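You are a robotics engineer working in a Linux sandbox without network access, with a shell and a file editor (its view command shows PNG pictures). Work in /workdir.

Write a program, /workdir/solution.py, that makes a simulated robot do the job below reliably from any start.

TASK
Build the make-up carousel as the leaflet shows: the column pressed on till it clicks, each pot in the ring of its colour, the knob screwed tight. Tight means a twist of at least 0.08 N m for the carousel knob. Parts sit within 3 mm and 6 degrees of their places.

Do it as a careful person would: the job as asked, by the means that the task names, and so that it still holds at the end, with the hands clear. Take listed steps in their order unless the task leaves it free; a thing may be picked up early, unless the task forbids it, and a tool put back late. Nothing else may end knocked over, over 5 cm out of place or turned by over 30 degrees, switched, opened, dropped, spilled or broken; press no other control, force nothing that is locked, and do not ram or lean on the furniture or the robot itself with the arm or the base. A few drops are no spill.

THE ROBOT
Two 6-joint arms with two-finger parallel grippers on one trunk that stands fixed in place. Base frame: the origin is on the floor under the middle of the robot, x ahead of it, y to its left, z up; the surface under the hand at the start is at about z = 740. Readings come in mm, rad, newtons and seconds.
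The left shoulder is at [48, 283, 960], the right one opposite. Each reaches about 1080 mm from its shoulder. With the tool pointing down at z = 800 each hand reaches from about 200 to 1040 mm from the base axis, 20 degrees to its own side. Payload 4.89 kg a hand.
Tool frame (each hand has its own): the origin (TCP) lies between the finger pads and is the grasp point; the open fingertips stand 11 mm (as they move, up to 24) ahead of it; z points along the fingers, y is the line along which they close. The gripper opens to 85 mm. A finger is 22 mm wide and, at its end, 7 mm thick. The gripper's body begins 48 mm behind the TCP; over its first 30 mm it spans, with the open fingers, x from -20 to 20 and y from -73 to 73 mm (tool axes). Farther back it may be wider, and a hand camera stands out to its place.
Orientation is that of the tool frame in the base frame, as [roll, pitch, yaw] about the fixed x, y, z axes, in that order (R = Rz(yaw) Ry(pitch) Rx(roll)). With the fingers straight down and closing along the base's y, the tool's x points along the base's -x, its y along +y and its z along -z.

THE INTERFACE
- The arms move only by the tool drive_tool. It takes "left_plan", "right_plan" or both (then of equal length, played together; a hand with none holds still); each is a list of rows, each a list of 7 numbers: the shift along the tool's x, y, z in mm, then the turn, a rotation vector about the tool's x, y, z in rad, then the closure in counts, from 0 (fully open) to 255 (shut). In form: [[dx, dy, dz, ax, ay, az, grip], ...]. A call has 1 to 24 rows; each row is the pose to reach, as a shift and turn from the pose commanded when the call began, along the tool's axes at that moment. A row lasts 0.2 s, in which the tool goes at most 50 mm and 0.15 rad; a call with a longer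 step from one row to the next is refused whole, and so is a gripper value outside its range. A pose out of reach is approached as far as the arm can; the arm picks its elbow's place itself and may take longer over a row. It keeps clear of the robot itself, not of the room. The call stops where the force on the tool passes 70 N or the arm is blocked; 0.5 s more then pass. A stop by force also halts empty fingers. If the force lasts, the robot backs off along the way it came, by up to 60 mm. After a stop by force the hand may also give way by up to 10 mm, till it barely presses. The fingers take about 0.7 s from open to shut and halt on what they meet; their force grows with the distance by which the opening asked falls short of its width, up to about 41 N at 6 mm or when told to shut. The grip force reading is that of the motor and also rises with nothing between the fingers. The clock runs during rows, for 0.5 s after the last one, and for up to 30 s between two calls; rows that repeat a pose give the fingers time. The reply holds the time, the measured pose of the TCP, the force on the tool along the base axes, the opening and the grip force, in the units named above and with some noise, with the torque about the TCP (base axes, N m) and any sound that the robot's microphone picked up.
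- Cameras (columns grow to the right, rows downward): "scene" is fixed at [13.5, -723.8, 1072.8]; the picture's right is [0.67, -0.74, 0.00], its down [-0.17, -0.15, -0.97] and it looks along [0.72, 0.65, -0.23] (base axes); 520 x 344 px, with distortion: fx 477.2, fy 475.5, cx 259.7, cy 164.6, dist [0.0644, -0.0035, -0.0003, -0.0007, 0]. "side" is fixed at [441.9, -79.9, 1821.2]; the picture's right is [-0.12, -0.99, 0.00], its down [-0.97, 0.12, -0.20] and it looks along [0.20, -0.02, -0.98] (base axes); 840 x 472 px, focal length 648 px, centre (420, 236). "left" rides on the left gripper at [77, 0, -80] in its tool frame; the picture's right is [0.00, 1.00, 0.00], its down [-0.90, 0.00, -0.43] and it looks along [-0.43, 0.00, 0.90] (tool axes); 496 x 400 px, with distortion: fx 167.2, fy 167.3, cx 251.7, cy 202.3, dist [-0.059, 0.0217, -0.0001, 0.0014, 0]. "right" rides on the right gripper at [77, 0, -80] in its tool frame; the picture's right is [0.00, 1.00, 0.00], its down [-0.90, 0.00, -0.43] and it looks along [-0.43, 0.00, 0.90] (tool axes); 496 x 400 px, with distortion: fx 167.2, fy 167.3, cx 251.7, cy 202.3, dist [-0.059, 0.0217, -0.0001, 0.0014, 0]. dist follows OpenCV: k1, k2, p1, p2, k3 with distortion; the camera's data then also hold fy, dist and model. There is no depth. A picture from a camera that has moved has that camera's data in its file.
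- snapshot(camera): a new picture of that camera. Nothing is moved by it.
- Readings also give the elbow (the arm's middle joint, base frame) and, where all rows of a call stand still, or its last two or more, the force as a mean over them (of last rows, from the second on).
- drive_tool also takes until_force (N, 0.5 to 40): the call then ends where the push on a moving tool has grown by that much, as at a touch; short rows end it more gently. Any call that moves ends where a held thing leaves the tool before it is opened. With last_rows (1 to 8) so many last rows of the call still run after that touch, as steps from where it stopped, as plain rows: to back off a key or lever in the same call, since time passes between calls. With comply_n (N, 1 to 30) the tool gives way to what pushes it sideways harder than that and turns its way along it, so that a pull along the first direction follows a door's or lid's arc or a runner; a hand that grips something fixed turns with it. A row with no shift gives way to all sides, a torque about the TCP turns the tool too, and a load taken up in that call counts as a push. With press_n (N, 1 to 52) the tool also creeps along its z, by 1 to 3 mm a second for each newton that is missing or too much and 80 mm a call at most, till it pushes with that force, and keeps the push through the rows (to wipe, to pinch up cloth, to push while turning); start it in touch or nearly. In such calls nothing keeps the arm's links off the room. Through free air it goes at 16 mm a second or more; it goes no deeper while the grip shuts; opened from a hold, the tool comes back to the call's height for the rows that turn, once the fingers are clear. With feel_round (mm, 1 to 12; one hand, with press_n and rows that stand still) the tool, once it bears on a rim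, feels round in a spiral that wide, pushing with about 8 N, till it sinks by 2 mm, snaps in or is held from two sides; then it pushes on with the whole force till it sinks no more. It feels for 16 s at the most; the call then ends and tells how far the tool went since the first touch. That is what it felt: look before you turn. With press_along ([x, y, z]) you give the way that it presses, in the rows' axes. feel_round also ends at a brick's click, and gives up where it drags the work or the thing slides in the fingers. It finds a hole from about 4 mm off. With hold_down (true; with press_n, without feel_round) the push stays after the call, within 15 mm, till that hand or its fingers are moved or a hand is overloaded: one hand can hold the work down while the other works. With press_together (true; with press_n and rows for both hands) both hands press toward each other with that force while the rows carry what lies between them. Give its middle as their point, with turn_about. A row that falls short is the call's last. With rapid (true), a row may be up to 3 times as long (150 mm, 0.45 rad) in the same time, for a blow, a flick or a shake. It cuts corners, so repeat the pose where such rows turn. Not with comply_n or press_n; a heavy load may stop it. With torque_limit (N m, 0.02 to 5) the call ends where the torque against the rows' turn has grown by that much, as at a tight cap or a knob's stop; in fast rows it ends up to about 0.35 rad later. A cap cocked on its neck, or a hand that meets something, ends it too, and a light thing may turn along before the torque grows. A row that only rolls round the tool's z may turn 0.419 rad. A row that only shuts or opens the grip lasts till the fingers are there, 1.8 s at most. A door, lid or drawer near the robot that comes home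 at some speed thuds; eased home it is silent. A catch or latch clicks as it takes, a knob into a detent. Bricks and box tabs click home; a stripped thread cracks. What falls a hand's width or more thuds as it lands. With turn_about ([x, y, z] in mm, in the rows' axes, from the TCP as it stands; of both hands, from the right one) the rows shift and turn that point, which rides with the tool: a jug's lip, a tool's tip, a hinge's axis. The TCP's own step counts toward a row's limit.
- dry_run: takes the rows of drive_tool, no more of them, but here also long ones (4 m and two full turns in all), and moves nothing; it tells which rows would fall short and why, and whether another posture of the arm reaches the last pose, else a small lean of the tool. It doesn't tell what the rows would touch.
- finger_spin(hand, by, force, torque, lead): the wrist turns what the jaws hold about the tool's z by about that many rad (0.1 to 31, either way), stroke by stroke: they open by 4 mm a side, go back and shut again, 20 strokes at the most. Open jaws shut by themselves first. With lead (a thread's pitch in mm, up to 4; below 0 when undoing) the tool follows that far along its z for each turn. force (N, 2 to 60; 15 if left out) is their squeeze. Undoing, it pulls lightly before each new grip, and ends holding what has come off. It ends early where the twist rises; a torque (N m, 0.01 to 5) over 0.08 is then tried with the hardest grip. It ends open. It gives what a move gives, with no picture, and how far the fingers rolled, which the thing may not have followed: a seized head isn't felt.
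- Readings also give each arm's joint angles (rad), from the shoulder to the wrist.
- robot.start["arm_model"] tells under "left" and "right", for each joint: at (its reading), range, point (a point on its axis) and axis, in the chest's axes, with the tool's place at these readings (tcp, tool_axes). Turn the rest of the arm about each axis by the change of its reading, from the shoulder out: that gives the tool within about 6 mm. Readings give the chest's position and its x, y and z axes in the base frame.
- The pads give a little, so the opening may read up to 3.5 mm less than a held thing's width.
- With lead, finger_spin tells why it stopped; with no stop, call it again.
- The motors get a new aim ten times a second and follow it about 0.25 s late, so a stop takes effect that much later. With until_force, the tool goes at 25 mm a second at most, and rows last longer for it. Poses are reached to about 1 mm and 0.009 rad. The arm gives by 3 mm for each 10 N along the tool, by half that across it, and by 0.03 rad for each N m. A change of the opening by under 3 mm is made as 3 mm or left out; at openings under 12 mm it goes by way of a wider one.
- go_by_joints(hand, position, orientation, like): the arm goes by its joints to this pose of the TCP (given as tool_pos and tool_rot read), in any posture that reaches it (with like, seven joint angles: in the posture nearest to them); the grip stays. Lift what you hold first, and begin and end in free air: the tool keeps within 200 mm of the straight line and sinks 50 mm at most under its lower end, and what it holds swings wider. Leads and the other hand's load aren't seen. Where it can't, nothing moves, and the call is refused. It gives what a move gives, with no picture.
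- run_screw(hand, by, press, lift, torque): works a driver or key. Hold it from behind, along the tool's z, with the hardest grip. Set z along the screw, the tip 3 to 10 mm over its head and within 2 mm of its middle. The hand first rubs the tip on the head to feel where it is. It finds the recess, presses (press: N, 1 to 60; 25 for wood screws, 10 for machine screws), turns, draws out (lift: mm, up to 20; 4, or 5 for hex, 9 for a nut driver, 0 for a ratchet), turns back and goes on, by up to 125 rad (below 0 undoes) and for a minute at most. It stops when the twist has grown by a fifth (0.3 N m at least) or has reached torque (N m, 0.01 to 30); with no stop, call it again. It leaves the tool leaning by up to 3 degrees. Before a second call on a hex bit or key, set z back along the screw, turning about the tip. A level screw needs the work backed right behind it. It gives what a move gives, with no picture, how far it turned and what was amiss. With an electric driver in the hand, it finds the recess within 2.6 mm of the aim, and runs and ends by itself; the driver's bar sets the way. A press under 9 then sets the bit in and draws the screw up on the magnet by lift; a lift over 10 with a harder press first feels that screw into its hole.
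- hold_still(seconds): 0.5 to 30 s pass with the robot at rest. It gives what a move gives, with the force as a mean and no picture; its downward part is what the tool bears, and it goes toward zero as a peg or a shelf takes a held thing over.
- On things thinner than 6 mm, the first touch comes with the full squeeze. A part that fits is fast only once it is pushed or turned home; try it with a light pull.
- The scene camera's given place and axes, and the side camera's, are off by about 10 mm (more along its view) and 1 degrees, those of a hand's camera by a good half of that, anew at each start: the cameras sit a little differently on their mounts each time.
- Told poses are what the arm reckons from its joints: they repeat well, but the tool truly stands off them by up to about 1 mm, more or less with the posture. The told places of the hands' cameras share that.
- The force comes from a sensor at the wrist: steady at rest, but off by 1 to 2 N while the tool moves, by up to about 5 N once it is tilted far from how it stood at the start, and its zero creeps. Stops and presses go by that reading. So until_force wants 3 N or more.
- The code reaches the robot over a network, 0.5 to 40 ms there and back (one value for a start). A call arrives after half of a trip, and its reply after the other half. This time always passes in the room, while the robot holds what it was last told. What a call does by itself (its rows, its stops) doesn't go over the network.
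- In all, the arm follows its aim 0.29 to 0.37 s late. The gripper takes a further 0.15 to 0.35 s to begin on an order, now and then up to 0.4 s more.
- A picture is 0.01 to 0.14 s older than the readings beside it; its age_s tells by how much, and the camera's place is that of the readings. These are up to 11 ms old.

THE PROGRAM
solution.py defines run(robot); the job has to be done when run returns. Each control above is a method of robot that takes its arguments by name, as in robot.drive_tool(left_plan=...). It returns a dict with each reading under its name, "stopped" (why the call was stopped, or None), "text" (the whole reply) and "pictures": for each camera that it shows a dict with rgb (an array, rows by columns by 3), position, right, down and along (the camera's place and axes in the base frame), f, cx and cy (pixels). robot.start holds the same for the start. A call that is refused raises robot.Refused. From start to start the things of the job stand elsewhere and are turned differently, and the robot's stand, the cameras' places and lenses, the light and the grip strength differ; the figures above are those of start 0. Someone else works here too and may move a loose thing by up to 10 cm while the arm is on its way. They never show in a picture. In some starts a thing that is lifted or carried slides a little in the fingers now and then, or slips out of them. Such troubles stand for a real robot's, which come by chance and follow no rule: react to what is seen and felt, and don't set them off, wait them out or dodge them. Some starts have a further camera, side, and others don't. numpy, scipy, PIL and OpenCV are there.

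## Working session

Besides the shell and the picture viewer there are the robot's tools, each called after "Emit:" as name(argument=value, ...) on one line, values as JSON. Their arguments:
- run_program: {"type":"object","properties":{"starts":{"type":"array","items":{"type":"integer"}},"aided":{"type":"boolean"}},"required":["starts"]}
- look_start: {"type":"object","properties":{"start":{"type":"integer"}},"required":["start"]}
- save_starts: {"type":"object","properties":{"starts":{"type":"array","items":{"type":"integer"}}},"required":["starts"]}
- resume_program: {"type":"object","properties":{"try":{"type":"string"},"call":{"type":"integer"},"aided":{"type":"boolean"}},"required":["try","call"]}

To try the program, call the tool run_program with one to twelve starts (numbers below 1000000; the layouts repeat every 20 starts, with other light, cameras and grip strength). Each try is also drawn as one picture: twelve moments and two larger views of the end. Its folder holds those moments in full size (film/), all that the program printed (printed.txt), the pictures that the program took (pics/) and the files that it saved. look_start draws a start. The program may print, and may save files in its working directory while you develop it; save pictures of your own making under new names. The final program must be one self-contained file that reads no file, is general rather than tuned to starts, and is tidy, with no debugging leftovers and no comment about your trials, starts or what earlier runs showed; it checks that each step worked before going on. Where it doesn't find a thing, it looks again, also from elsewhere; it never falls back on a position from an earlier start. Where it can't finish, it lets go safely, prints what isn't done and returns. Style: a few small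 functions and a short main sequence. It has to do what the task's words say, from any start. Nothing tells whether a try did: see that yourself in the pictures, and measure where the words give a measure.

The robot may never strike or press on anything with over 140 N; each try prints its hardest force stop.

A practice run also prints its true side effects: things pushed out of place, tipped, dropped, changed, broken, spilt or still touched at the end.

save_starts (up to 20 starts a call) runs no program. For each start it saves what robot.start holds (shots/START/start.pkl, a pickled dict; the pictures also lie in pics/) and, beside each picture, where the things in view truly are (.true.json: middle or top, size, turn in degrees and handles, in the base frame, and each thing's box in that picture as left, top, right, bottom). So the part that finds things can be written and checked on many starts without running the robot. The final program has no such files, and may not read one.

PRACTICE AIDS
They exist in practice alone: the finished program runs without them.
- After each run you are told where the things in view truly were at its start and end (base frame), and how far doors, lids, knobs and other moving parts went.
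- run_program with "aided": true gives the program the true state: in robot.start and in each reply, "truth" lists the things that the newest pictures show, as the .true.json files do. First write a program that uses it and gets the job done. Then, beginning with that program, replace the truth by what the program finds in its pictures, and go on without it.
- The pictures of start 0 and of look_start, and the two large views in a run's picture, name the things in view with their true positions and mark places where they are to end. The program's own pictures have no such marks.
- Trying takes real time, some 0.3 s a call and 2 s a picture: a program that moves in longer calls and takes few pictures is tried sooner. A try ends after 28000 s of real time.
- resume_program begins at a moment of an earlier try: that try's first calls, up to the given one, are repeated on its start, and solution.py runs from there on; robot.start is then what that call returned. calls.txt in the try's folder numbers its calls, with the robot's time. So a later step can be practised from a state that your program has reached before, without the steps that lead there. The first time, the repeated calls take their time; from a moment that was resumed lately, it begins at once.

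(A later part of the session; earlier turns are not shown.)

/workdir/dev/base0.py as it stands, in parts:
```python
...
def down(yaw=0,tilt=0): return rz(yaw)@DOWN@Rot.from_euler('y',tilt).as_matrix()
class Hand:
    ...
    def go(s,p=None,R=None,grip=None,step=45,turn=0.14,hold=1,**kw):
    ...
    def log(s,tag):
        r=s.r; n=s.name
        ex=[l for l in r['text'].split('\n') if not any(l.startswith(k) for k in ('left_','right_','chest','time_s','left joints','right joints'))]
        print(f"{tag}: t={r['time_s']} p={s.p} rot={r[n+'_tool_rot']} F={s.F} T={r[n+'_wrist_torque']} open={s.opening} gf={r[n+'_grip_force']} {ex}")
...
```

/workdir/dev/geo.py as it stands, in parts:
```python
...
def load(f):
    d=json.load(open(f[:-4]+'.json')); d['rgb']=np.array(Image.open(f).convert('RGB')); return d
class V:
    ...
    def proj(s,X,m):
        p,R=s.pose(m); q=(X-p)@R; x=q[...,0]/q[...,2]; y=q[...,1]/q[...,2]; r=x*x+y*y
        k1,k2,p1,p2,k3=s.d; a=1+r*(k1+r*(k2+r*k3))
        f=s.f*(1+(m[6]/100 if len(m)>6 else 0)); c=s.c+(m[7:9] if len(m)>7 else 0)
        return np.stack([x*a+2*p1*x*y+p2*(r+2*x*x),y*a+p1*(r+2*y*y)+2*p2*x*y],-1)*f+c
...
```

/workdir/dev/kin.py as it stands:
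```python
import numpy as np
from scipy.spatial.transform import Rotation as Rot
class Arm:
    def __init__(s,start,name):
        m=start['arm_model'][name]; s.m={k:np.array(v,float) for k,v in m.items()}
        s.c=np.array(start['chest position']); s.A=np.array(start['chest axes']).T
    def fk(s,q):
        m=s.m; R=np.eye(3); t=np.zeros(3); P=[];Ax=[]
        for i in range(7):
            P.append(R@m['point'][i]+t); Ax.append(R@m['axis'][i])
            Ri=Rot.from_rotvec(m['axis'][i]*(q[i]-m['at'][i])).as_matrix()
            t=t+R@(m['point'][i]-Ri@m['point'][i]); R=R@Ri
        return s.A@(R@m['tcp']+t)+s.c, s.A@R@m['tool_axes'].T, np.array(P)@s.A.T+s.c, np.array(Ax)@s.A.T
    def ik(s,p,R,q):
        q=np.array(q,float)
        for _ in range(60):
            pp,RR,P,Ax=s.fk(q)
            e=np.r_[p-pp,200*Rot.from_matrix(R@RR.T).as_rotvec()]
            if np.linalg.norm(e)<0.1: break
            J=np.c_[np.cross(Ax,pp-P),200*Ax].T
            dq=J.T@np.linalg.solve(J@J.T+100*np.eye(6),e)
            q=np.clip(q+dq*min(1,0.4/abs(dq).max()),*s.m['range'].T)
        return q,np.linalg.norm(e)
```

View /workdir/v.png

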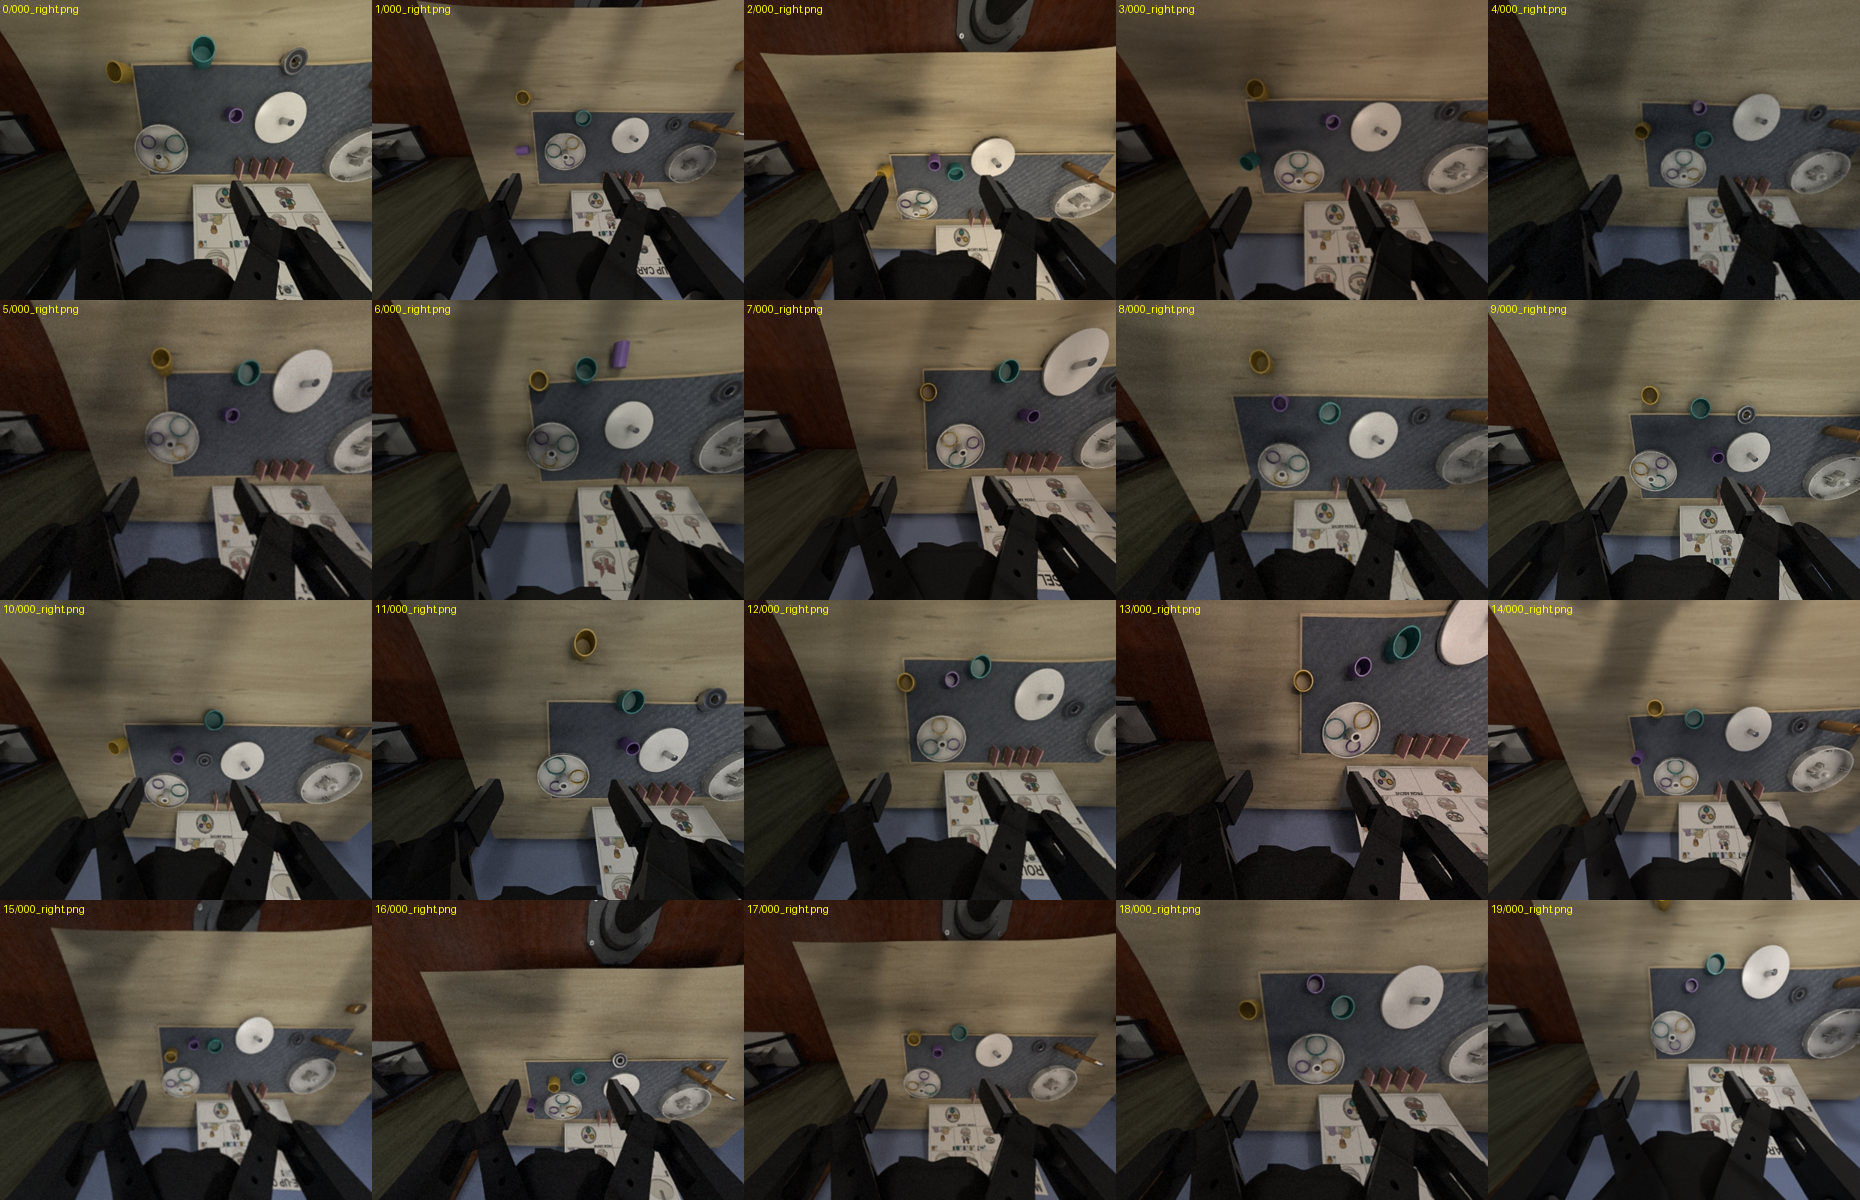

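```bash
cd /workdir; mkdir -p dev/data; cat dev/base0.py dev/kin.py > solution.py; cat >> solution.py <<'EOF'
import json
def run(robot):
    H={n:Hand(robot,n) for n in ('left','right')}; A={n:Arm(robot.start,n) for n in H}
    side={'left':1,'right':-1}; log=[]
    def snap(h,tag):
        h.snap(); log.append(dict(tag=tag,hand=h.name,p=list(h.p),R=h.R.tolist(),opening=h.opening,truth=h.last['truth']))
    def reach(h,p,R):
        p=np.array(p,float)
        while True:
            q,e=A[h.name].ik(p,R,[0,0.5,0,1.5,2,1.57,0])
            if e<1 and q[3]>0.3: return p
            p[0]-=15
    def park(h): h.go([*h.cp[:2],max(h.cp[2],1000)],hold=0); h.go((430,side[h.name]*480,1050),down(),hold=0)
    T=robot.start['truth']; seen={}
    for t in T: seen[(t['name'],tuple(t['centre']))]=t
    T=list(seen.values())
    foot=np.array([t for t in T if 'foot' in t['name']][0]['centre'])
    park(H['right'])
    for n in ('left','right'):
        h=H[n]; s=side[n]
        for x,y in ((540,330),(770,330),(770,40),(540,40)):
            h.go(reach(h,(x,s*y-40,1000),down()),down(),hold=2); snap(h,'survey')
        for yaw,tilt,z in ((0,0,940),(1.5,0,920),(0.7,-0.35,920),(-0.7,0.4,920),(-1.5,0,920)):
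            R=down(yaw,tilt); d=R@np.array([-0.25,0,0.97]); cam=foot*[1,1,0]+[0,0,758]-d*(z+80-758)/-d[2]
            p=cam-R@[77,0,-80]; p[2]=max(p[2],915)
            h.go(reach(h,p,R),R,hold=2); snap(h,'cal')
        h.go(R=down())
        for t in T:
            c=np.array(t['centre'])
            if any(k in t['name'] for k in ('board','leaflet','foot')) or (c[1]>foot[1])!=(s>0): continue
            top=t['foot_top_z'][1]; z=max(915,top+60)
            for dx,dy in ((-20,70),(-20,-70),(110,0)):
                h.go(reach(h,(c[0]+dx,c[1]+dy,z),down()),hold=2); snap(h,t['name'])
            col=[np.array(u['centre']) for u in T if 'column' in u['name']][0]
            if np.linalg.norm((col-c)[:2])>150:
                p=reach(h,(c[0],c[1],z),down()); h.go(p,hold=0); h.go((*p[:2],top+40),hold=2); snap(h,t['name']); h.go(p,hold=0)
        park(h)
    json.dump(log,open('log.json','w'))
EOF
```

```text
(no output)
```

Emit:
run_program(starts=[1,6,8,13], aided=true)

```text
start 1: the program ran to its end; ended at 162 s after 156 calls; force stops 0; side effects: none; picture: runs/014_start1/film.png
truly, at the start (base frame, mm): carousel foot middle [606.0, -62.0, 774.0], turned 81.0 degrees; bearing ring middle [560.0, 90.0, 755.0], turned -90.0 degrees; large carousel tray middle [726.0, 218.0, 771.0], turned 60.0 degrees; tray divider middle [790.0, 12.0, 771.0], turned 0.0 degrees; tray divider middle [790.0, -36.0, 771.0], turned 0.0 degrees; tray divider middle [790.0, -84.0, 771.0], turned 0.0 degrees; tray divider middle [790.0, -132.0, 771.0], turned 0.0 degrees; small carousel tray middle [670.0, -301.0, 773.0], turned -7.0 degrees; teal brush pot middle [537.0, -245.0, 765.0], turned -70.0 degrees; purple brush pot middle [661.0, -462.0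, 757.0], turned 7.0 degrees; yellow brush pot middle [475.0, -434.0, 760.0], turned 86.0 degrees; carousel column middle [560.0, 165.0, 817.0], turned -90.0 degrees; carousel knob middle [388.0, 225.0, 755.0], turned -31.0 degrees; carousel parts board middle [675.0, -60.0, 750.0], turned -90.0 degrees; carousel leaflet middle [970.0, -60.0, 873.0], turned -90.0 degrees
truly, at the end (base frame, mm): carousel foot middle [606.0, -62.0, 774.0], turned 81.0 degrees; bearing ring middle [560.0, 90.0, 755.0], turned -90.0 degrees; large carousel tray middle [720.0, 123.0, 771.0], turned 61.0 degrees; tray divider middle [790.0, 12.0, 771.0], turned 0.0 degrees; tray divider middle [790.0, -36.0, 771.0], turned 0.0 degrees; tray divider middle [790.0, -84.0, 771.0], turned 0.0 degrees; tray divider middle [790.0, -132.0, 771.0], turned 0.0 degrees; small carousel tray middle [670.0, -301.0, 773.0], turned -7.0 degrees; teal brush pot middle [537.0, -245.0, 765.0], turned -70.0 degrees; purple brush pot middle [661.0, -462.0, 757.0], turned 7.0 degrees; yellow brush pot middle [475.0, -434.0, 760.0], turned 86.0 degrees; carousel column middle [560.0, 165.0, 817.0], turned -90.0 degrees; carousel knob middle [388.0, 225.0, 755.0], turned -31.0 degrees

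start 6: the program ran to its end; ended at 156 s after 152 calls; force stops 0; side effects: none; picture: runs/014_start6/film.png
truly, at the start (base frame, mm): carousel foot middle [593.0, -89.0, 774.0], turned 180.0 degrees; bearing ring middle [501.0, 140.0, 755.0], turned -87.0 degrees; large carousel tray middle [652.0, 232.0, 771.0], turned -87.0 degrees; tray divider middle [735.0, 73.0, 771.0], turned 3.0 degrees; tray divider middle [737.0, 25.0, 771.0], turned 3.0 degrees; tray divider middle [739.0, -23.0, 771.0], turned 3.0 degrees; tray divider middle [742.0, -71.0, 771.0], turned 3.0 degrees; small carousel tray middle [660.0, -307.0, 773.0], turned -165.0 degrees; teal brush pot middle [461.0, -225.0, 762.0], turned -158.0 degrees; purple brush pot middle [428.0, -146.0, 757.0], turned -89.0 degrees; yellow brush pot middle [481.0, -332.0, 768.0], turned -76.0 degrees; carousel column middle [497.0, 214.0, 817.0], turned -87.0 degrees; carousel knob middle [519.0, 349.0, 763.0], turned -137.0 degrees; carousel parts board middle [623.0, -5.0, 750.0], turned -87.0 degrees
truly, at the end (base frame, mm): carousel foot middle [593.0, -89.0, 774.0], turned 180.0 degrees; bearing ring middle [501.0, 140.0, 755.0], turned -87.0 degrees; large carousel tray middle [652.0, 232.0, 771.0], turned -87.0 degrees; tray divider middle [735.0, 73.0, 771.0], turned 3.0 degrees; tray divider middle [737.0, 25.0, 771.0], turned 3.0 degrees; tray divider middle [739.0, -23.0, 771.0], turned 3.0 degrees; tray divider middle [742.0, -71.0, 771.0], turned 3.0 degrees; small carousel tray middle [660.0, -307.0, 773.0], turned -165.0 degrees; teal brush pot middle [461.0, -225.0, 762.0], turned -158.0 degrees; purple brush pot middle [428.0, -146.0, 757.0], turned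 -89.0 degrees; yellow brush pot middle [481.0, -332.0, 768.0], turned -76.0 degrees; carousel column middle [497.0, 214.0, 817.0], turned -87.0 degrees; carousel knob middle [519.0, 349.0, 763.0], turned -137.0 degrees

start 8: the program ran to its end; ended at 170 s after 156 calls; force stops 0; side effects: none; picture: runs/014_start8/film.png
truly, at the start (base frame, mm): carousel foot middle [573.0, 58.0, 774.0], turned 87.0 degrees; bearing ring middle [515.0, 173.0, 755.0], turned 8.0 degrees; large carousel tray middle [643.0, 385.0, 771.0], turned -83.0 degrees; tray divider middle [740.0, 112.0, 771.0], turned 0.0 degrees; tray divider middle [740.0, 64.0, 771.0], turned 0.0 degrees; tray divider middle [740.0, 16.0, 771.0], turned 0.0 degrees; tray divider middle [740.0, -32.0, 771.0], turned 0.0 degrees; small carousel tray middle [671.0, -197.0, 773.0], turned -166.0 degrees; teal brush pot middle [508.0, -75.0, 765.0], turned 168.0 degrees; purple brush pot middle [485.0, -189.0, 772.0], turned -161.0 degrees; yellow brush pot middle [405.0, -228.0, 760.0], turned 141.0 degrees; carousel column middle [510.0, 265.0, 817.0], turned -90.0 degrees; carousel knob middle [485.0, 453.0, 755.0], turned -38.0 degrees; carousel parts board middle [625.0, 40.0, 750.0], turned -90.0 degrees; carousel leaflet middle [920.0, 40.0, 873.0], turned -90.0 degrees
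truly, at the end (base frame, mm): carousel foot middle [573.0, 58.0, 774.0], turned 87.0 degrees; bearing ring middle [515.0, 173.0, 755.0], turned 8.0 degrees; large carousel tray middle [643.0, 385.0, 771.0], turned -83.0 degrees; tray divider middle [740.0, 112.0, 771.0], turned 0.0 degrees; tray divider middle [740.0, 64.0, 771.0], turned 0.0 degrees; tray divider middle [740.0, 16.0, 771.0], turned 0.0 degrees; tray divider middle [740.0, -32.0, 771.0], turned 0.0 degrees; small carousel tray middle [671.0, -197.0, 773.0], turned -166.0 degrees; teal brush pot middle [508.0, -75.0, 765.0], turned 168.0 degrees; purple brush pot middle [485.0, -189.0, 772.0], turned -161.0 degrees; yellow brush pot middle [405.0, -228.0, 760.0], turned 141.0 degrees; carousel column middle [510.0, 265.0, 817.0], turned -90.0 degrees; carousel knob middle [485.0, 453.0, 755.0], turned -38.0 degrees

start 13: the program ran to its end; ended at 167 s after 156 calls; force stops 0; side effects: none; picture: runs/014_start13/film.png
truly, at the start (base frame, mm): carousel foot middle [483.0, -65.0, 774.0], turned 120.0 degrees; bearing ring middle [510.0, 90.0, 755.0], turned -90.0 degrees; large carousel tray middle [664.0, 234.0, 771.0], turned -172.0 degrees; tray divider middle [740.0, 12.0, 771.0], turned 0.0 degrees; tray divider middle [740.0, -36.0, 771.0], turned 0.0 degrees; tray divider middle [740.0, -84.0, 771.0], turned 0.0 degrees; tray divider middle [740.0, -132.0, 771.0], turned 0.0 degrees; small carousel tray middle [709.0, -280.0, 773.0], turned -10.0 degrees; teal brush pot middle [520.0, -210.0, 765.0], turned -90.0 degrees; purple brush pot middle [563.0, -292.0, 772.0], turned -90.0 degrees; yellow brush pot middle [590.0, -410.0, 768.0], turned 177.0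 degrees; carousel column middle [510.0, 165.0, 817.0], turned -90.0 degrees; carousel knob middle [484.0, 357.0, 755.0], turned 45.0 degrees; carousel parts board middle [625.0, -60.0, 750.0], turned -90.0 degrees
truly, at the end (base frame, mm): carousel foot middle [483.0, -65.0, 774.0], turned 120.0 degrees; bearing ring middle [510.0, 90.0, 755.0], turned -90.0 degrees; large carousel tray middle [689.0, 182.0, 771.0], turned -171.0 degrees; tray divider middle [740.0, 12.0, 771.0], turned 0.0 degrees; tray divider middle [740.0, -36.0, 771.0], turned 0.0 degrees; tray divider middle [740.0, -84.0, 771.0], turned 0.0 degrees; tray divider middle [740.0, -132.0, 771.0], turned 0.0 degrees; small carousel tray middle [709.0, -280.0, 773.0], turned -10.0 degrees; teal brush pot middle [520.0, -210.0, 765.0], turned -90.0 degrees; purple brush pot middle [563.0, -292.0, 772.0], turned -90.0 degrees; yellow brush pot middle [590.0, -410.0, 768.0], turned 176.0 degrees; carousel column middle [510.0, 165.0, 817.0], turned -90.0 degrees; carousel knob middle [484.0, 357.0, 755.0], turned 45.0 degrees
```

```bash
cd /workdir; ls runs/*_start1 runs/*_start6 | head -30
```

```text
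runs/014_start1:
calls.txt
film
film.png
log.json
pics
printed.txt
solution.py

runs/014_start6:
calls.txt
film
film.png
log.json
pics
printed.txt
solution.py
```

Emit:
run_program(starts=[2,4,5,7,11,16,17,3], aided=true)

```text
start 2: the program ran to its end; ended at 172 s after 160 calls; force stops 0; side effects: none; picture: runs/015_start2/film.png
truly, at the start (base frame, mm): carousel foot middle [630.0, -194.0, 774.0], turned -93.0 degrees; bearing ring middle [747.0, -171.0, 755.0], turned -80.0 degrees; large carousel tray middle [811.0, 170.0, 771.0], turned -167.0 degrees; tray divider middle [890.0, -88.0, 771.0], turned 0.0 degrees; tray divider middle [890.0, -136.0, 771.0], turned 0.0 degrees; tray divider middle [890.0, -184.0, 771.0], turned 0.0 degrees; tray divider middle [890.0, -232.0, 771.0], turned 0.0 degrees; small carousel tray middle [831.0, -443.0, 773.0], turned -127.0 degrees; teal brush pot middle [670.0, -310.0, 765.0], turned -90.0 degrees; purple brush pot middle [629.0, -376.0, 772.0], turned 10.0 degrees; yellow brush pot middle [673.0, -535.0, 765.0], turned 105.0 degrees; carousel column middle [660.0, 65.0, 817.0], turned -90.0 degrees; carousel knob middle [538.0, 170.0, 755.0], turned -138.0 degrees; carousel parts board middle [775.0, -160.0, 750.0], turned -90.0 degrees
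truly, at the end (base frame, mm): carousel foot middle [630.0, -194.0, 774.0], turned -93.0 degrees; bearing ring middle [747.0, -171.0, 755.0], turned -80.0 degrees; large carousel tray middle [811.0, 170.0, 771.0], turned -167.0 degrees; tray divider middle [890.0, -88.0, 771.0], turned 0.0 degrees; tray divider middle [890.0, -136.0, 771.0], turned 0.0 degrees; tray divider middle [890.0, -184.0, 771.0], turned 0.0 degrees; tray divider middle [890.0, -232.0, 771.0], turned 0.0 degrees; small carousel tray middle [831.0, -443.0, 773.0], turned -127.0 degrees; teal brush pot middle [670.0, -310.0, 765.0], turned -90.0 degrees; purple brush pot middle [629.0, -376.0, 772.0], turned 10.0 degrees; yellow brush pot middle [673.0, -535.0, 765.0], turned 105.0 degrees; carousel column middle [660.0, 65.0, 817.0], turned -90.0 degrees; carousel knob middle [538.0, 170.0, 755.0], turned -138.0 degrees

start 4: the program ran to its end; ended at 161 s after 152 calls; force stops 0; side effects: none; picture: runs/015_start4/film.png
truly, at the start (base frame, mm): carousel foot middle [603.0, -85.0, 774.0], turned 177.0 degrees; bearing ring middle [585.0, 84.0, 755.0], turned -133.0 degrees; large carousel tray middle [791.0, 185.0, 771.0], turned -92.0 degrees; tray divider middle [841.0, 2.0, 771.0], turned -1.0 degrees; tray divider middle [840.0, -46.0, 771.0], turned -1.0 degrees; tray divider middle [839.0, -94.0, 771.0], turned -1.0 degrees; tray divider middle [838.0, -142.0, 771.0], turned -1.0 degrees; small carousel tray middle [780.0, -294.0, 773.0], turned -91.0 degrees; teal brush pot middle [662.0, -237.0, 765.0], turned 79.0 degrees; purple brush pot middle [571.0, -259.0, 772.0], turned 111.0 degrees; yellow brush pot middle [638.0, -417.0, 768.0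], turned -55.0 degrees; carousel column middle [615.0, 160.0, 817.0], turned -91.0 degrees; carousel knob middle [556.0, 281.0, 755.0], turned -59.0 degrees; carousel parts board middle [725.0, -68.0, 750.0], turned -91.0 degrees
truly, at the end (base frame, mm): carousel foot middle [603.0, -85.0, 774.0], turned 177.0 degrees; bearing ring middle [585.0, 84.0, 755.0], turned -133.0 degrees; large carousel tray middle [791.0, 185.0, 771.0], turned -92.0 degrees; tray divider middle [841.0, 2.0, 771.0], turned -1.0 degrees; tray divider middle [840.0, -46.0, 771.0], turned -1.0 degrees; tray divider middle [839.0, -94.0, 771.0], turned -1.0 degrees; tray divider middle [838.0, -142.0, 771.0], turned -1.0 degrees; small carousel tray middle [780.0, -294.0, 773.0], turned -91.0 degrees; teal brush pot middle [662.0, -237.0, 765.0], turned 79.0 degrees; purple brush pot middle [571.0, -259.0, 772.0], turned 111.0 degrees; yellow brush pot middle [638.0, -417.0, 768.0], turned -55.0 degrees; carousel column middle [615.0, 160.0, 817.0], turned -91.0 degrees; carousel knob middle [556.0, 281.0, 755.0], turned -59.0 degrees

start 5: the program ran to its end; ended at 165 s after 152 calls; force stops 0; side effects: none; picture: runs/015_start5/film.png
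truly, at the start (base frame, mm): carousel foot middle [541.0, -79.0, 774.0], turned -22.0 degrees; bearing ring middle [552.0, 89.0, 755.0], turned -89.0 degrees; large carousel tray middle [705.0, 177.0, 771.0], turned -89.0 degrees; tray divider middle [783.0, 16.0, 771.0], turned 1.0 degrees; tray divider middle [784.0, -32.0, 771.0], turned 1.0 degrees; tray divider middle [785.0, -80.0, 771.0], turned 1.0 degrees; tray divider middle [786.0, -128.0, 771.0], turned 1.0 degrees; small carousel tray middle [691.0, -405.0, 773.0], turned -122.0 degrees; teal brush pot middle [523.0, -223.0, 765.0], turned 29.0 degrees; purple brush pot middle [615.0, -252.0, 772.0], turned 38.0 degrees; yellow brush pot middle [505.0, -417.0, 765.0], turned 29.0 degrees; carousel column middle [550.0, 164.0, 817.0], turned -89.0 degrees; carousel knob middle [448.0, 254.0, 755.0], turned 52.0 degrees; carousel parts board middle [670.0, -58.0, 750.0], turned -89.0 degrees
truly, at the end (base frame, mm): carousel foot middle [541.0, -79.0, 774.0], turned -22.0 degrees; bearing ring middle [552.0, 89.0, 755.0], turned -89.0 degrees; large carousel tray middle [705.0, 177.0, 771.0], turned -89.0 degrees; tray divider middle [783.0, 16.0, 771.0], turned 1.0 degrees; tray divider middle [784.0, -32.0, 771.0], turned 1.0 degrees; tray divider middle [785.0, -80.0, 771.0], turned 1.0 degrees; tray divider middle [786.0, -128.0, 771.0], turned 1.0 degrees; small carousel tray middle [691.0, -405.0, 773.0], turned -122.0 degrees; teal brush pot middle [523.0, -223.0, 765.0], turned 29.0 degrees; purple brush pot middle [615.0, -252.0, 772.0], turned 38.0 degrees; yellow brush pot middle [505.0, -417.0, 765.0], turned 29.0 degrees; carousel column middle [550.0, 164.0, 817.0], turned -89.0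 degrees; carousel knob middle [448.0, 254.0, 755.0], turned 52.0 degrees

start 7: the program ran to its end; ended at 158 s after 152 calls; force stops 0; side effects: none; picture: runs/015_start7/film.png
truly, at the start (base frame, mm): carousel foot middle [472.0, -108.0, 774.0], turned -11.0 degrees; bearing ring middle [513.0, 16.0, 755.0], turned -89.0 degrees; large carousel tray middle [684.0, 114.0, 771.0], turned 158.0 degrees; tray divider middle [744.0, -58.0, 771.0], turned 1.0 degrees; tray divider middle [745.0, -106.0, 771.0], turned 1.0 degrees; tray divider middle [746.0, -154.0, 771.0], turned 1.0 degrees; tray divider middle [746.0, -202.0, 771.0], turned 1.0 degrees; small carousel tray middle [699.0, -376.0, 773.0], turned 82.0 degrees; teal brush pot middle [485.0, -280.0, 765.0], turned 28.0 degrees; purple brush pot middle [591.0, -194.0, 772.0], turned 104.0 degrees; yellow brush pot middle [534.0, -476.0, 768.0], turned -140.0 degrees; carousel column middle [512.0, 91.0, 817.0], turned -89.0 degrees; carousel knob middle [381.0, 156.0, 755.0], turned 51.0 degrees; carousel parts board middle [630.0, -132.0, 750.0], turned -89.0 degrees
truly, at the end (base frame, mm): carousel foot middle [472.0, -108.0, 774.0], turned -11.0 degrees; bearing ring middle [513.0, 16.0, 755.0], turned -89.0 degrees; large carousel tray middle [684.0, 114.0, 771.0], turned 158.0 degrees; tray divider middle [744.0, -58.0, 771.0], turned 1.0 degrees; tray divider middle [745.0, -106.0, 771.0], turned 1.0 degrees; tray divider middle [746.0, -154.0, 771.0], turned 1.0 degrees; tray divider middle [746.0, -202.0, 771.0], turned 1.0 degrees; small carousel tray middle [699.0, -376.0, 773.0], turned 82.0 degrees; teal brush pot middle [485.0, -280.0, 765.0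], turned 28.0 degrees; purple brush pot middle [591.0, -194.0, 772.0], turned 104.0 degrees; yellow brush pot middle [534.0, -476.0, 768.0], turned -140.0 degrees; carousel column middle [512.0, 91.0, 817.0], turned -89.0 degrees; carousel knob middle [381.0, 156.0, 755.0], turned 51.0 degrees

start 11: the program ran to its end; ended at 172 s after 156 calls; force stops 0; side effects: none; picture: runs/015_start11/film.png
truly, at the start (base frame, mm): carousel foot middle [697.0, -46.0, 774.0], turned 84.0 degrees; bearing ring middle [562.0, 25.0, 754.0], turned 138.0 degrees; large carousel tray middle [782.0, 217.0, 771.0], turned -95.0 degrees; tray divider middle [840.0, 62.0, 771.0], turned 0.0 degrees; tray divider middle [840.0, 14.0, 771.0], turned 0.0 degrees; tray divider middle [840.0, -34.0, 771.0], turned 0.0 degrees; tray divider middle [840.0, -82.0, 771.0], turned 0.0 degrees; small carousel tray middle [783.0, -326.0, 773.0], turned -60.0 degrees; teal brush pot middle [567.0, -177.0, 765.0], turned 162.0 degrees; purple brush pot middle [672.0, -160.0, 772.0], turned 112.0 degrees; yellow brush pot middle [465.0, -290.0, 760.0], turned -23.0 degrees; carousel column middle [610.0, 215.0, 817.0], turned -90.0 degrees; carousel knob middle [513.0, 267.0, 755.0], turned 61.0 degrees; carousel parts board middle [725.0, -10.0, 750.0], turned -90.0 degrees
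truly, at the end (base frame, mm): carousel foot middle [697.0, -46.0, 774.0], turned 84.0 degrees; bearing ring middle [562.0, 25.0, 754.0], turned 138.0 degrees; large carousel tray middle [782.0, 217.0, 771.0], turned -95.0 degrees; tray divider middle [840.0, 62.0, 771.0], turned 0.0 degrees; tray divider middle [840.0, 14.0, 771.0], turned 0.0 degrees; tray divider middle [840.0, -34.0, 771.0], turned 0.0 degrees; tray divider middle [840.0, -82.0, 771.0], turned 0.0 degrees; small carousel tray middle [783.0, -326.0, 773.0], turned -60.0 degrees; teal brush pot middle [567.0, -177.0, 765.0], turned 162.0 degrees; purple brush pot middle [672.0, -160.0, 772.0], turned 112.0 degrees; yellow brush pot middle [465.0, -290.0, 760.0], turned -23.0 degrees; carousel column middle [610.0, 215.0, 817.0], turned -90.0 degrees; carousel knob middle [513.0, 267.0, 755.0], turned 61.0 degrees

start 16: the program ran to its end; ended at 171 s after 156 calls; force stops 0; side effects: none; picture: runs/015_start16/film.png
truly, at the start (base frame, mm): carousel foot middle [744.0, -168.0, 774.0], turned -90.0 degrees; bearing ring middle [622.0, -199.0, 755.0], turned 100.0 degrees; large carousel tray middle [823.0, 106.0, 771.0], turned 170.0 degrees; tray divider middle [899.0, -95.0, 771.0], turned 0.0 degrees; tray divider middle [899.0, -143.0, 771.0], turned 0.0 degrees; tray divider middle [899.0, -191.0, 771.0], turned 0.0 degrees; tray divider middle [900.0, -239.0, 771.0], turned 0.0 degrees; small carousel tray middle [846.0, -392.0, 773.0], turned -90.0 degrees; teal brush pot middle [680.0, -336.0, 765.0], turned -139.0 degrees; purple brush pot middle [819.0, -517.0, 772.0], turned 41.0 degrees; yellow brush pot middle [714.0, -423.0, 768.0], turned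 37.0 degrees; carousel column middle [668.0, 57.0, 817.0], turned -90.0 degrees; carousel knob middle [647.0, 110.0, 763.0], turned 150.0 degrees
truly, at the end (base frame, mm): carousel foot middle [744.0, -168.0, 774.0], turned -90.0 degrees; bearing ring middle [622.0, -199.0, 755.0], turned 100.0 degrees; large carousel tray middle [823.0, 106.0, 771.0], turned 170.0 degrees; tray divider middle [899.0, -95.0, 771.0], turned 0.0 degrees; tray divider middle [899.0, -143.0, 771.0], turned 0.0 degrees; tray divider middle [899.0, -191.0, 771.0], turned 0.0 degrees; tray divider middle [900.0, -239.0, 771.0], turned 0.0 degrees; small carousel tray middle [846.0, -392.0, 773.0], turned -90.0 degrees; teal brush pot middle [680.0, -336.0, 765.0], turned -139.0 degrees; purple brush pot middle [819.0, -517.0, 772.0], turned 41.0 degrees; yellow brush pot middle [714.0, -423.0, 768.0], turned 37.0 degrees; carousel column middle [668.0, 57.0, 817.0], turned -90.0 degrees; carousel knob middle [647.0, 110.0, 763.0], turned 150.0 degrees

start 17: the program ran to its end; ended at 164 s after 156 calls; force stops 0; side effects: none; picture: runs/015_start17/film.png
truly, at the start (base frame, mm): carousel foot middle [686.0, -63.0, 774.0], turned -82.0 degrees; bearing ring middle [669.0, 109.0, 755.0], turned -91.0 degrees; large carousel tray middle [846.0, 224.0, 771.0], turned -73.0 degrees; tray divider middle [899.0, 28.0, 771.0], turned -1.0 degrees; tray divider middle [898.0, -20.0, 771.0], turned -1.0 degrees; tray divider middle [898.0, -68.0, 771.0], turned -1.0 degrees; tray divider middle [897.0, -116.0, 771.0], turned -1.0 degrees; small carousel tray middle [840.0, -336.0, 773.0], turned 137.0 degrees; teal brush pot middle [614.0, -201.0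, 764.0], turned -138.0 degrees; purple brush pot middle [676.0, -274.0, 772.0], turned -91.0 degrees; yellow brush pot middle [629.0, -352.0, 768.0], turned -56.0 degrees; carousel column middle [670.0, 184.0, 817.0], turned -91.0 degrees; carousel knob middle [573.0, 348.0, 755.0], turned 104.0 degrees; carousel parts board middle [783.0, -43.0, 750.0], turned -91.0 degrees
truly, at the end (base frame, mm): carousel foot middle [686.0, -63.0, 774.0], turned -82.0 degrees; bearing ring middle [669.0, 109.0, 755.0], turned -91.0 degrees; large carousel tray middle [846.0, 224.0, 771.0], turned -73.0 degrees; tray divider middle [899.0, 28.0, 771.0], turned -1.0 degrees; tray divider middle [898.0, -20.0, 771.0], turned -1.0 degrees; tray divider middle [898.0, -68.0, 771.0], turned -1.0 degrees; tray divider middle [897.0, -116.0, 771.0], turned -1.0 degrees; small carousel tray middle [840.0, -336.0, 773.0], turned 137.0 degrees; teal brush pot middle [614.0, -201.0, 764.0], turned -138.0 degrees; purple brush pot middle [676.0, -274.0, 772.0], turned -91.0 degrees; yellow brush pot middle [629.0, -352.0, 768.0], turned -56.0 degrees; carousel column middle [670.0, 184.0, 817.0], turned -91.0 degrees; carousel knob middle [573.0, 348.0, 755.0], turned 104.0 degrees

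start 3: the program ran to its end; ended at 164 s after 152 calls; force stops 0; side effects: none; picture: runs/015_start3/film.png
truly, at the start (base frame, mm): carousel foot middle [592.0, -174.0, 774.0], turned 25.0 degrees; bearing ring middle [546.0, 6.0, 755.0], turned 10.0 degrees; large carousel tray middle [730.0, 120.0, 771.0], turned -177.0 degrees; tray divider middle [790.0, -88.0, 771.0], turned 0.0 degrees; tray divider middle [790.0, -136.0, 771.0], turned 0.0 degrees; tray divider middle [790.0, -184.0, 771.0], turned 0.0 degrees; tray divider middle [790.0, -232.0, 771.0], turned 0.0 degrees; small carousel tray middle [735.0, -385.0, 773.0], turned -90.0 degrees; teal brush pot middle [687.0, -531.0, 763.0], turned -54.0 degrees; purple brush pot middle [567.0, -301.0, 772.0], turned -105.0 degrees; yellow brush pot middle [499.0, -475.0, 764.0], turned -143.0 degrees; carousel column middle [560.0, 65.0, 817.0], turned -90.0 degrees; carousel knob middle [532.0, 180.0, 763.0], turned 37.0 degrees; carousel parts board middle [675.0, -160.0, 750.0], turned -90.0 degrees
truly, at the end (base frame, mm): carousel foot middle [592.0, -174.0, 774.0], turned 25.0 degrees; bearing ring middle [546.0, 6.0, 755.0], turned 10.0 degrees; large carousel tray middle [730.0, 120.0, 771.0], turned -177.0 degrees; tray divider middle [790.0, -88.0, 771.0], turned 0.0 degrees; tray divider middle [790.0, -136.0, 771.0], turned 0.0 degrees; tray divider middle [790.0, -184.0, 771.0], turned 0.0 degrees; tray divider middle [790.0, -232.0, 771.0], turned 0.0 degrees; small carousel tray middle [735.0, -385.0, 773.0], turned -90.0 degrees; teal brush pot middle [687.0, -531.0, 763.0], turned -54.0 degrees; purple brush pot middle [567.0, -301.0, 772.0],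 turned -105.0 degrees; yellow brush pot middle [499.0, -475.0, 764.0], turned -143.0 degrees; carousel column middle [560.0, 65.0, 817.0], turned -90.0 degrees; carousel knob middle [532.0, 180.0, 763.0], turned 37.0 degrees
```

```bash
cd /workdir; ls runs; ls runs/014_start1/pics | head; python -c "
import json
L=json.load(open('runs/014_start1/log.json')); print([(l['tag'][:14],l['hand'][0]) for l in L]); print(L[0])"
```

```text
002_start0
003_start0
004_start0
005_start0
006_start0
007_start0
008_start0
009_start0
010_start0
011_start0
012_start0
013_start0
014_start1
014_start13
014_start6
014_start8
015_start11
015_start16
015_start17
015_start2
015_start3
015_start4
015_start5
015_start7
000_left.json
000_left.png
000_right.json
000_right.png
000_scene.json
000_scene.png
000_side.json
000_side.png
005_left.json
005_left.png
[('survey', 'l'), ('survey', 'l'), ('survey', 'l'), ('survey', 'l'), ('cal', 'l'), ('cal', 'l'), ('cal', 'l'), ('cal', 'l'), ('cal', 'l'), ('bearing ring', 'l'), ('bearing ring', 'l'), ('bearing ring', 'l'), ('large carousel', 'l'), ('large carousel', 'l'), ('large carousel', 'l'), ('large carousel', 'l'), ('tray divider', 'l'), ('tray divider', 'l'), ('tray divider', 'l'), ('tray divider', 'l'), ('tray divider', 'l'), ('tray divider', 'l'), ('tray divider', 'l'), ('tray divider', 'l'), ('carousel colum', 'l'), ('carousel colum', 'l'), ('carousel colum', 'l'), ('carousel knob', 'l'), ('carousel knob', 'l'), ('carousel knob', 'l'), ('carousel knob', 'l'), ('survey', 'r'), ('survey', 'r'), ('survey', 'r'), ('survey', 'r'), ('cal', 'r'), ('cal', 'r'), ('cal', 'r'), ('cal', 'r'), ('cal', 'r'), ('tray divider', 'r'), ('tray divider', 'r'), ('tray divider', 'r'), ('tray divider', 'r'), ('tray divider', 'r'), ('tray divider', 'r'), ('tray divider',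 'r'), ('tray divider', 'r'), ('small carousel', 'r'), ('small carousel', 'r'), ('small carousel', 'r'), ('small carousel', 'r'), ('teal brush pot', 'r'), ('teal brush pot', 'r'), ('teal brush pot', 'r'), ('teal brush pot', 'r'), ('purple brush p', 'r'), ('purple brush p', 'r'), ('purple brush p', 'r'), ('purple brush p', 'r'), ('yellow brush p', 'r'), ('yellow brush p', 'r'), ('yellow brush p', 'r'), ('yellow brush p', 'r')]
{'tag': 'survey', 'hand': 'left', 'p': [539.8, 289.8, 1000.3], 'R': [[-0.9999987317275395, -0.0015926527843515064, 6.487614302944694e-07], [-0.0015926529164868282, 0.999998648762097, -0.0004073458823152065], [0.0, -0.00040734639894142617, -0.9999999170344521]], 'opening': 85.2, 'truth': [{'name': 'carousel foot', 'centre': [606.0, -62.0, 774.0], 'size': [136.0, 136.0, 52.0], 'yaw': 81.0, 'tilt': 0, 'foot_top_z': [748.0, 800.0]}, {'name': 'bearing ring', 'centre': [560.0, 90.0, 755.0], 'size': [50.0, 50.0, 14.0], 'yaw': -90.0, 'tilt': 0, 'foot_top_z': [748.0, 762.0]}, {'name': 'large carousel tray', 'centre': [726.0, 218.0, 771.0], 'size': [180.0, 180.0, 46.0], 'yaw': 60.0, 'tilt': 0, 'foot_top_z': [748.0, 794.0]}, {'name': 'tray divider', 'centre': [790.0, 12.0, 771.0], 'size': [62.0, 4.0, 46.0], 'yaw': 0.0, 'tilt': 0, 'foot_top_z': [748.0, 794.0]}, {'name': 'tray divider', 'centre': [790.0, -36.0, 771.0], 'size': [62.0, 4.0, 46.0], 'yaw': 0.0, 'tilt': 0, 'foot_top_z': [748.0, 794.0]}, {'name': 'tray divider', 'centre': [790.0, -84.0, 771.0], 'size': [62.0, 4.0, 46.0], 'yaw': 0.0, 'tilt': 0, 'foot_top_z': [748.0, 794.0]}, {'name': 'tray divider', 'centre': [790.0, -132.0, 771.0], 'size': [62.0, 4.0, 46.0], 'yaw': 0.0, 'tilt': 0, 'foot_top_z': [748.0, 794.0]}, {'name': 'small carousel tray', 'centre': [670.0, -301.0, 773.0], 'size': [156.0, 156.0, 50.0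], 'yaw': -7.0, 'tilt': 0, 'foot_top_z': [748.0, 798.0]}, {'name': 'teal brush pot', 'centre': [537.0, -245.0, 765.0], 'size': [50.0, 50.0, 34.0], 'yaw': -70.0, 'tilt': 0, 'foot_top_z': [748.0, 782.0]}, {'name': 'purple brush pot', 'centre': [661.0, -462.0, 757.0], 'size': [34.0, 34.0, 48.0], 'yaw': 7.0, 'tilt': 90, 'foot_top_z': [737.0, 777.0]}, {'name': 'yellow brush pot', 'centre': [475.0, -434.0, 760.0], 'size': [42.0, 42.0, 40.0], 'yaw': 86.0, 'tilt': 0, 'foot_top_z': [740.0, 780.0]}, {'name': 'carousel column', 'centre': [560.0, 165.0, 817.0], 'size': [28.0, 28.0, 138.0], 'yaw': -90.0, 'tilt': 0, 'foot_top_z': [748.0, 886.0]}, {'name': 'carousel knob', 'centre': [388.0, 225.0, 755.0], 'size': [32.0, 32.0, 31.0], 'yaw': -31.0, 'tilt': 0, 'foot_top_z': [740.0, 771.0]}]}
```

```bash
cd /workdir; cat > dev/ds.py <<'EOF'
import json,glob,pickle,numpy as np
from PIL import Image
RUNS={int(d.split('start')[1]):d for d in glob.glob('/workdir/runs/01[45]_start*')}
def short(n): return n.replace('carousel ','').replace(' brush pot','').replace('tray divider','divider').replace('bearing ring','bearing')
def loadpic(f):
    d=json.load(open(f[:-4]+'.json')); d['rgb']=np.array(Image.open(f).convert('RGB')); return d
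def data(s):
    d=RUNS[s]; L=json.load(open(d+'/log.json')); F=[f for f in sorted(glob.glob(d+'/pics/*.png')) if '/000_' not in f]
    for l,f in zip(L,F):
        l['pic']=loadpic(f); l['file']=f; l['tag']=short(l['tag'])
        for t in l['truth']: t['name']=short(t['name'])
    return L
EOF
cat > dev/crops.py <<'EOF'
import sys; sys.path.insert(0,'dev')
from ds import *; from geo import V
import cv2
name=sys.argv[1]; S=list(map(int,sys.argv[2].split(','))); half=int(sys.argv[3]); sc=float(sys.argv[4])
rows=[]
for s in S:
    r=[]
    for l in [l for l in data(s) if l['tag']==name][:4]:
        t=[t for t in l['truth'] if t['name']==name]
        if not t: continue
        u=V(l['pic']).proj(np.array(t[0]['centre']),np.zeros(6))
        im=cv2.getRectSubPix(l['pic']['rgb'],(2*half,2*half),(round(u[0])+.5,round(u[1])+.5))
        r.append(cv2.resize((255*(im/255.)**0.7).astype(np.uint8),None,fx=sc,fy=sc,interpolation=cv2.INTER_CUBIC))
    while len(r)<4: r.append(0*r[0])
    rows.append(np.hstack(r))
if len(rows)%2: rows.append(0*rows[0])
Image.fromarray(np.hstack([np.vstack(rows[::2]),np.vstack(rows[1::2])])).save(sys.argv[5])
EOF
python dev/crops.py knob 1,6,8,13,2,4,5,7,11,16,17,3 28 3.5 va.png; python dev/crops.py bearing 1,6,8,13,2,4,5,7,11,16 32 3 vb.png
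```

```text
(no output)
```

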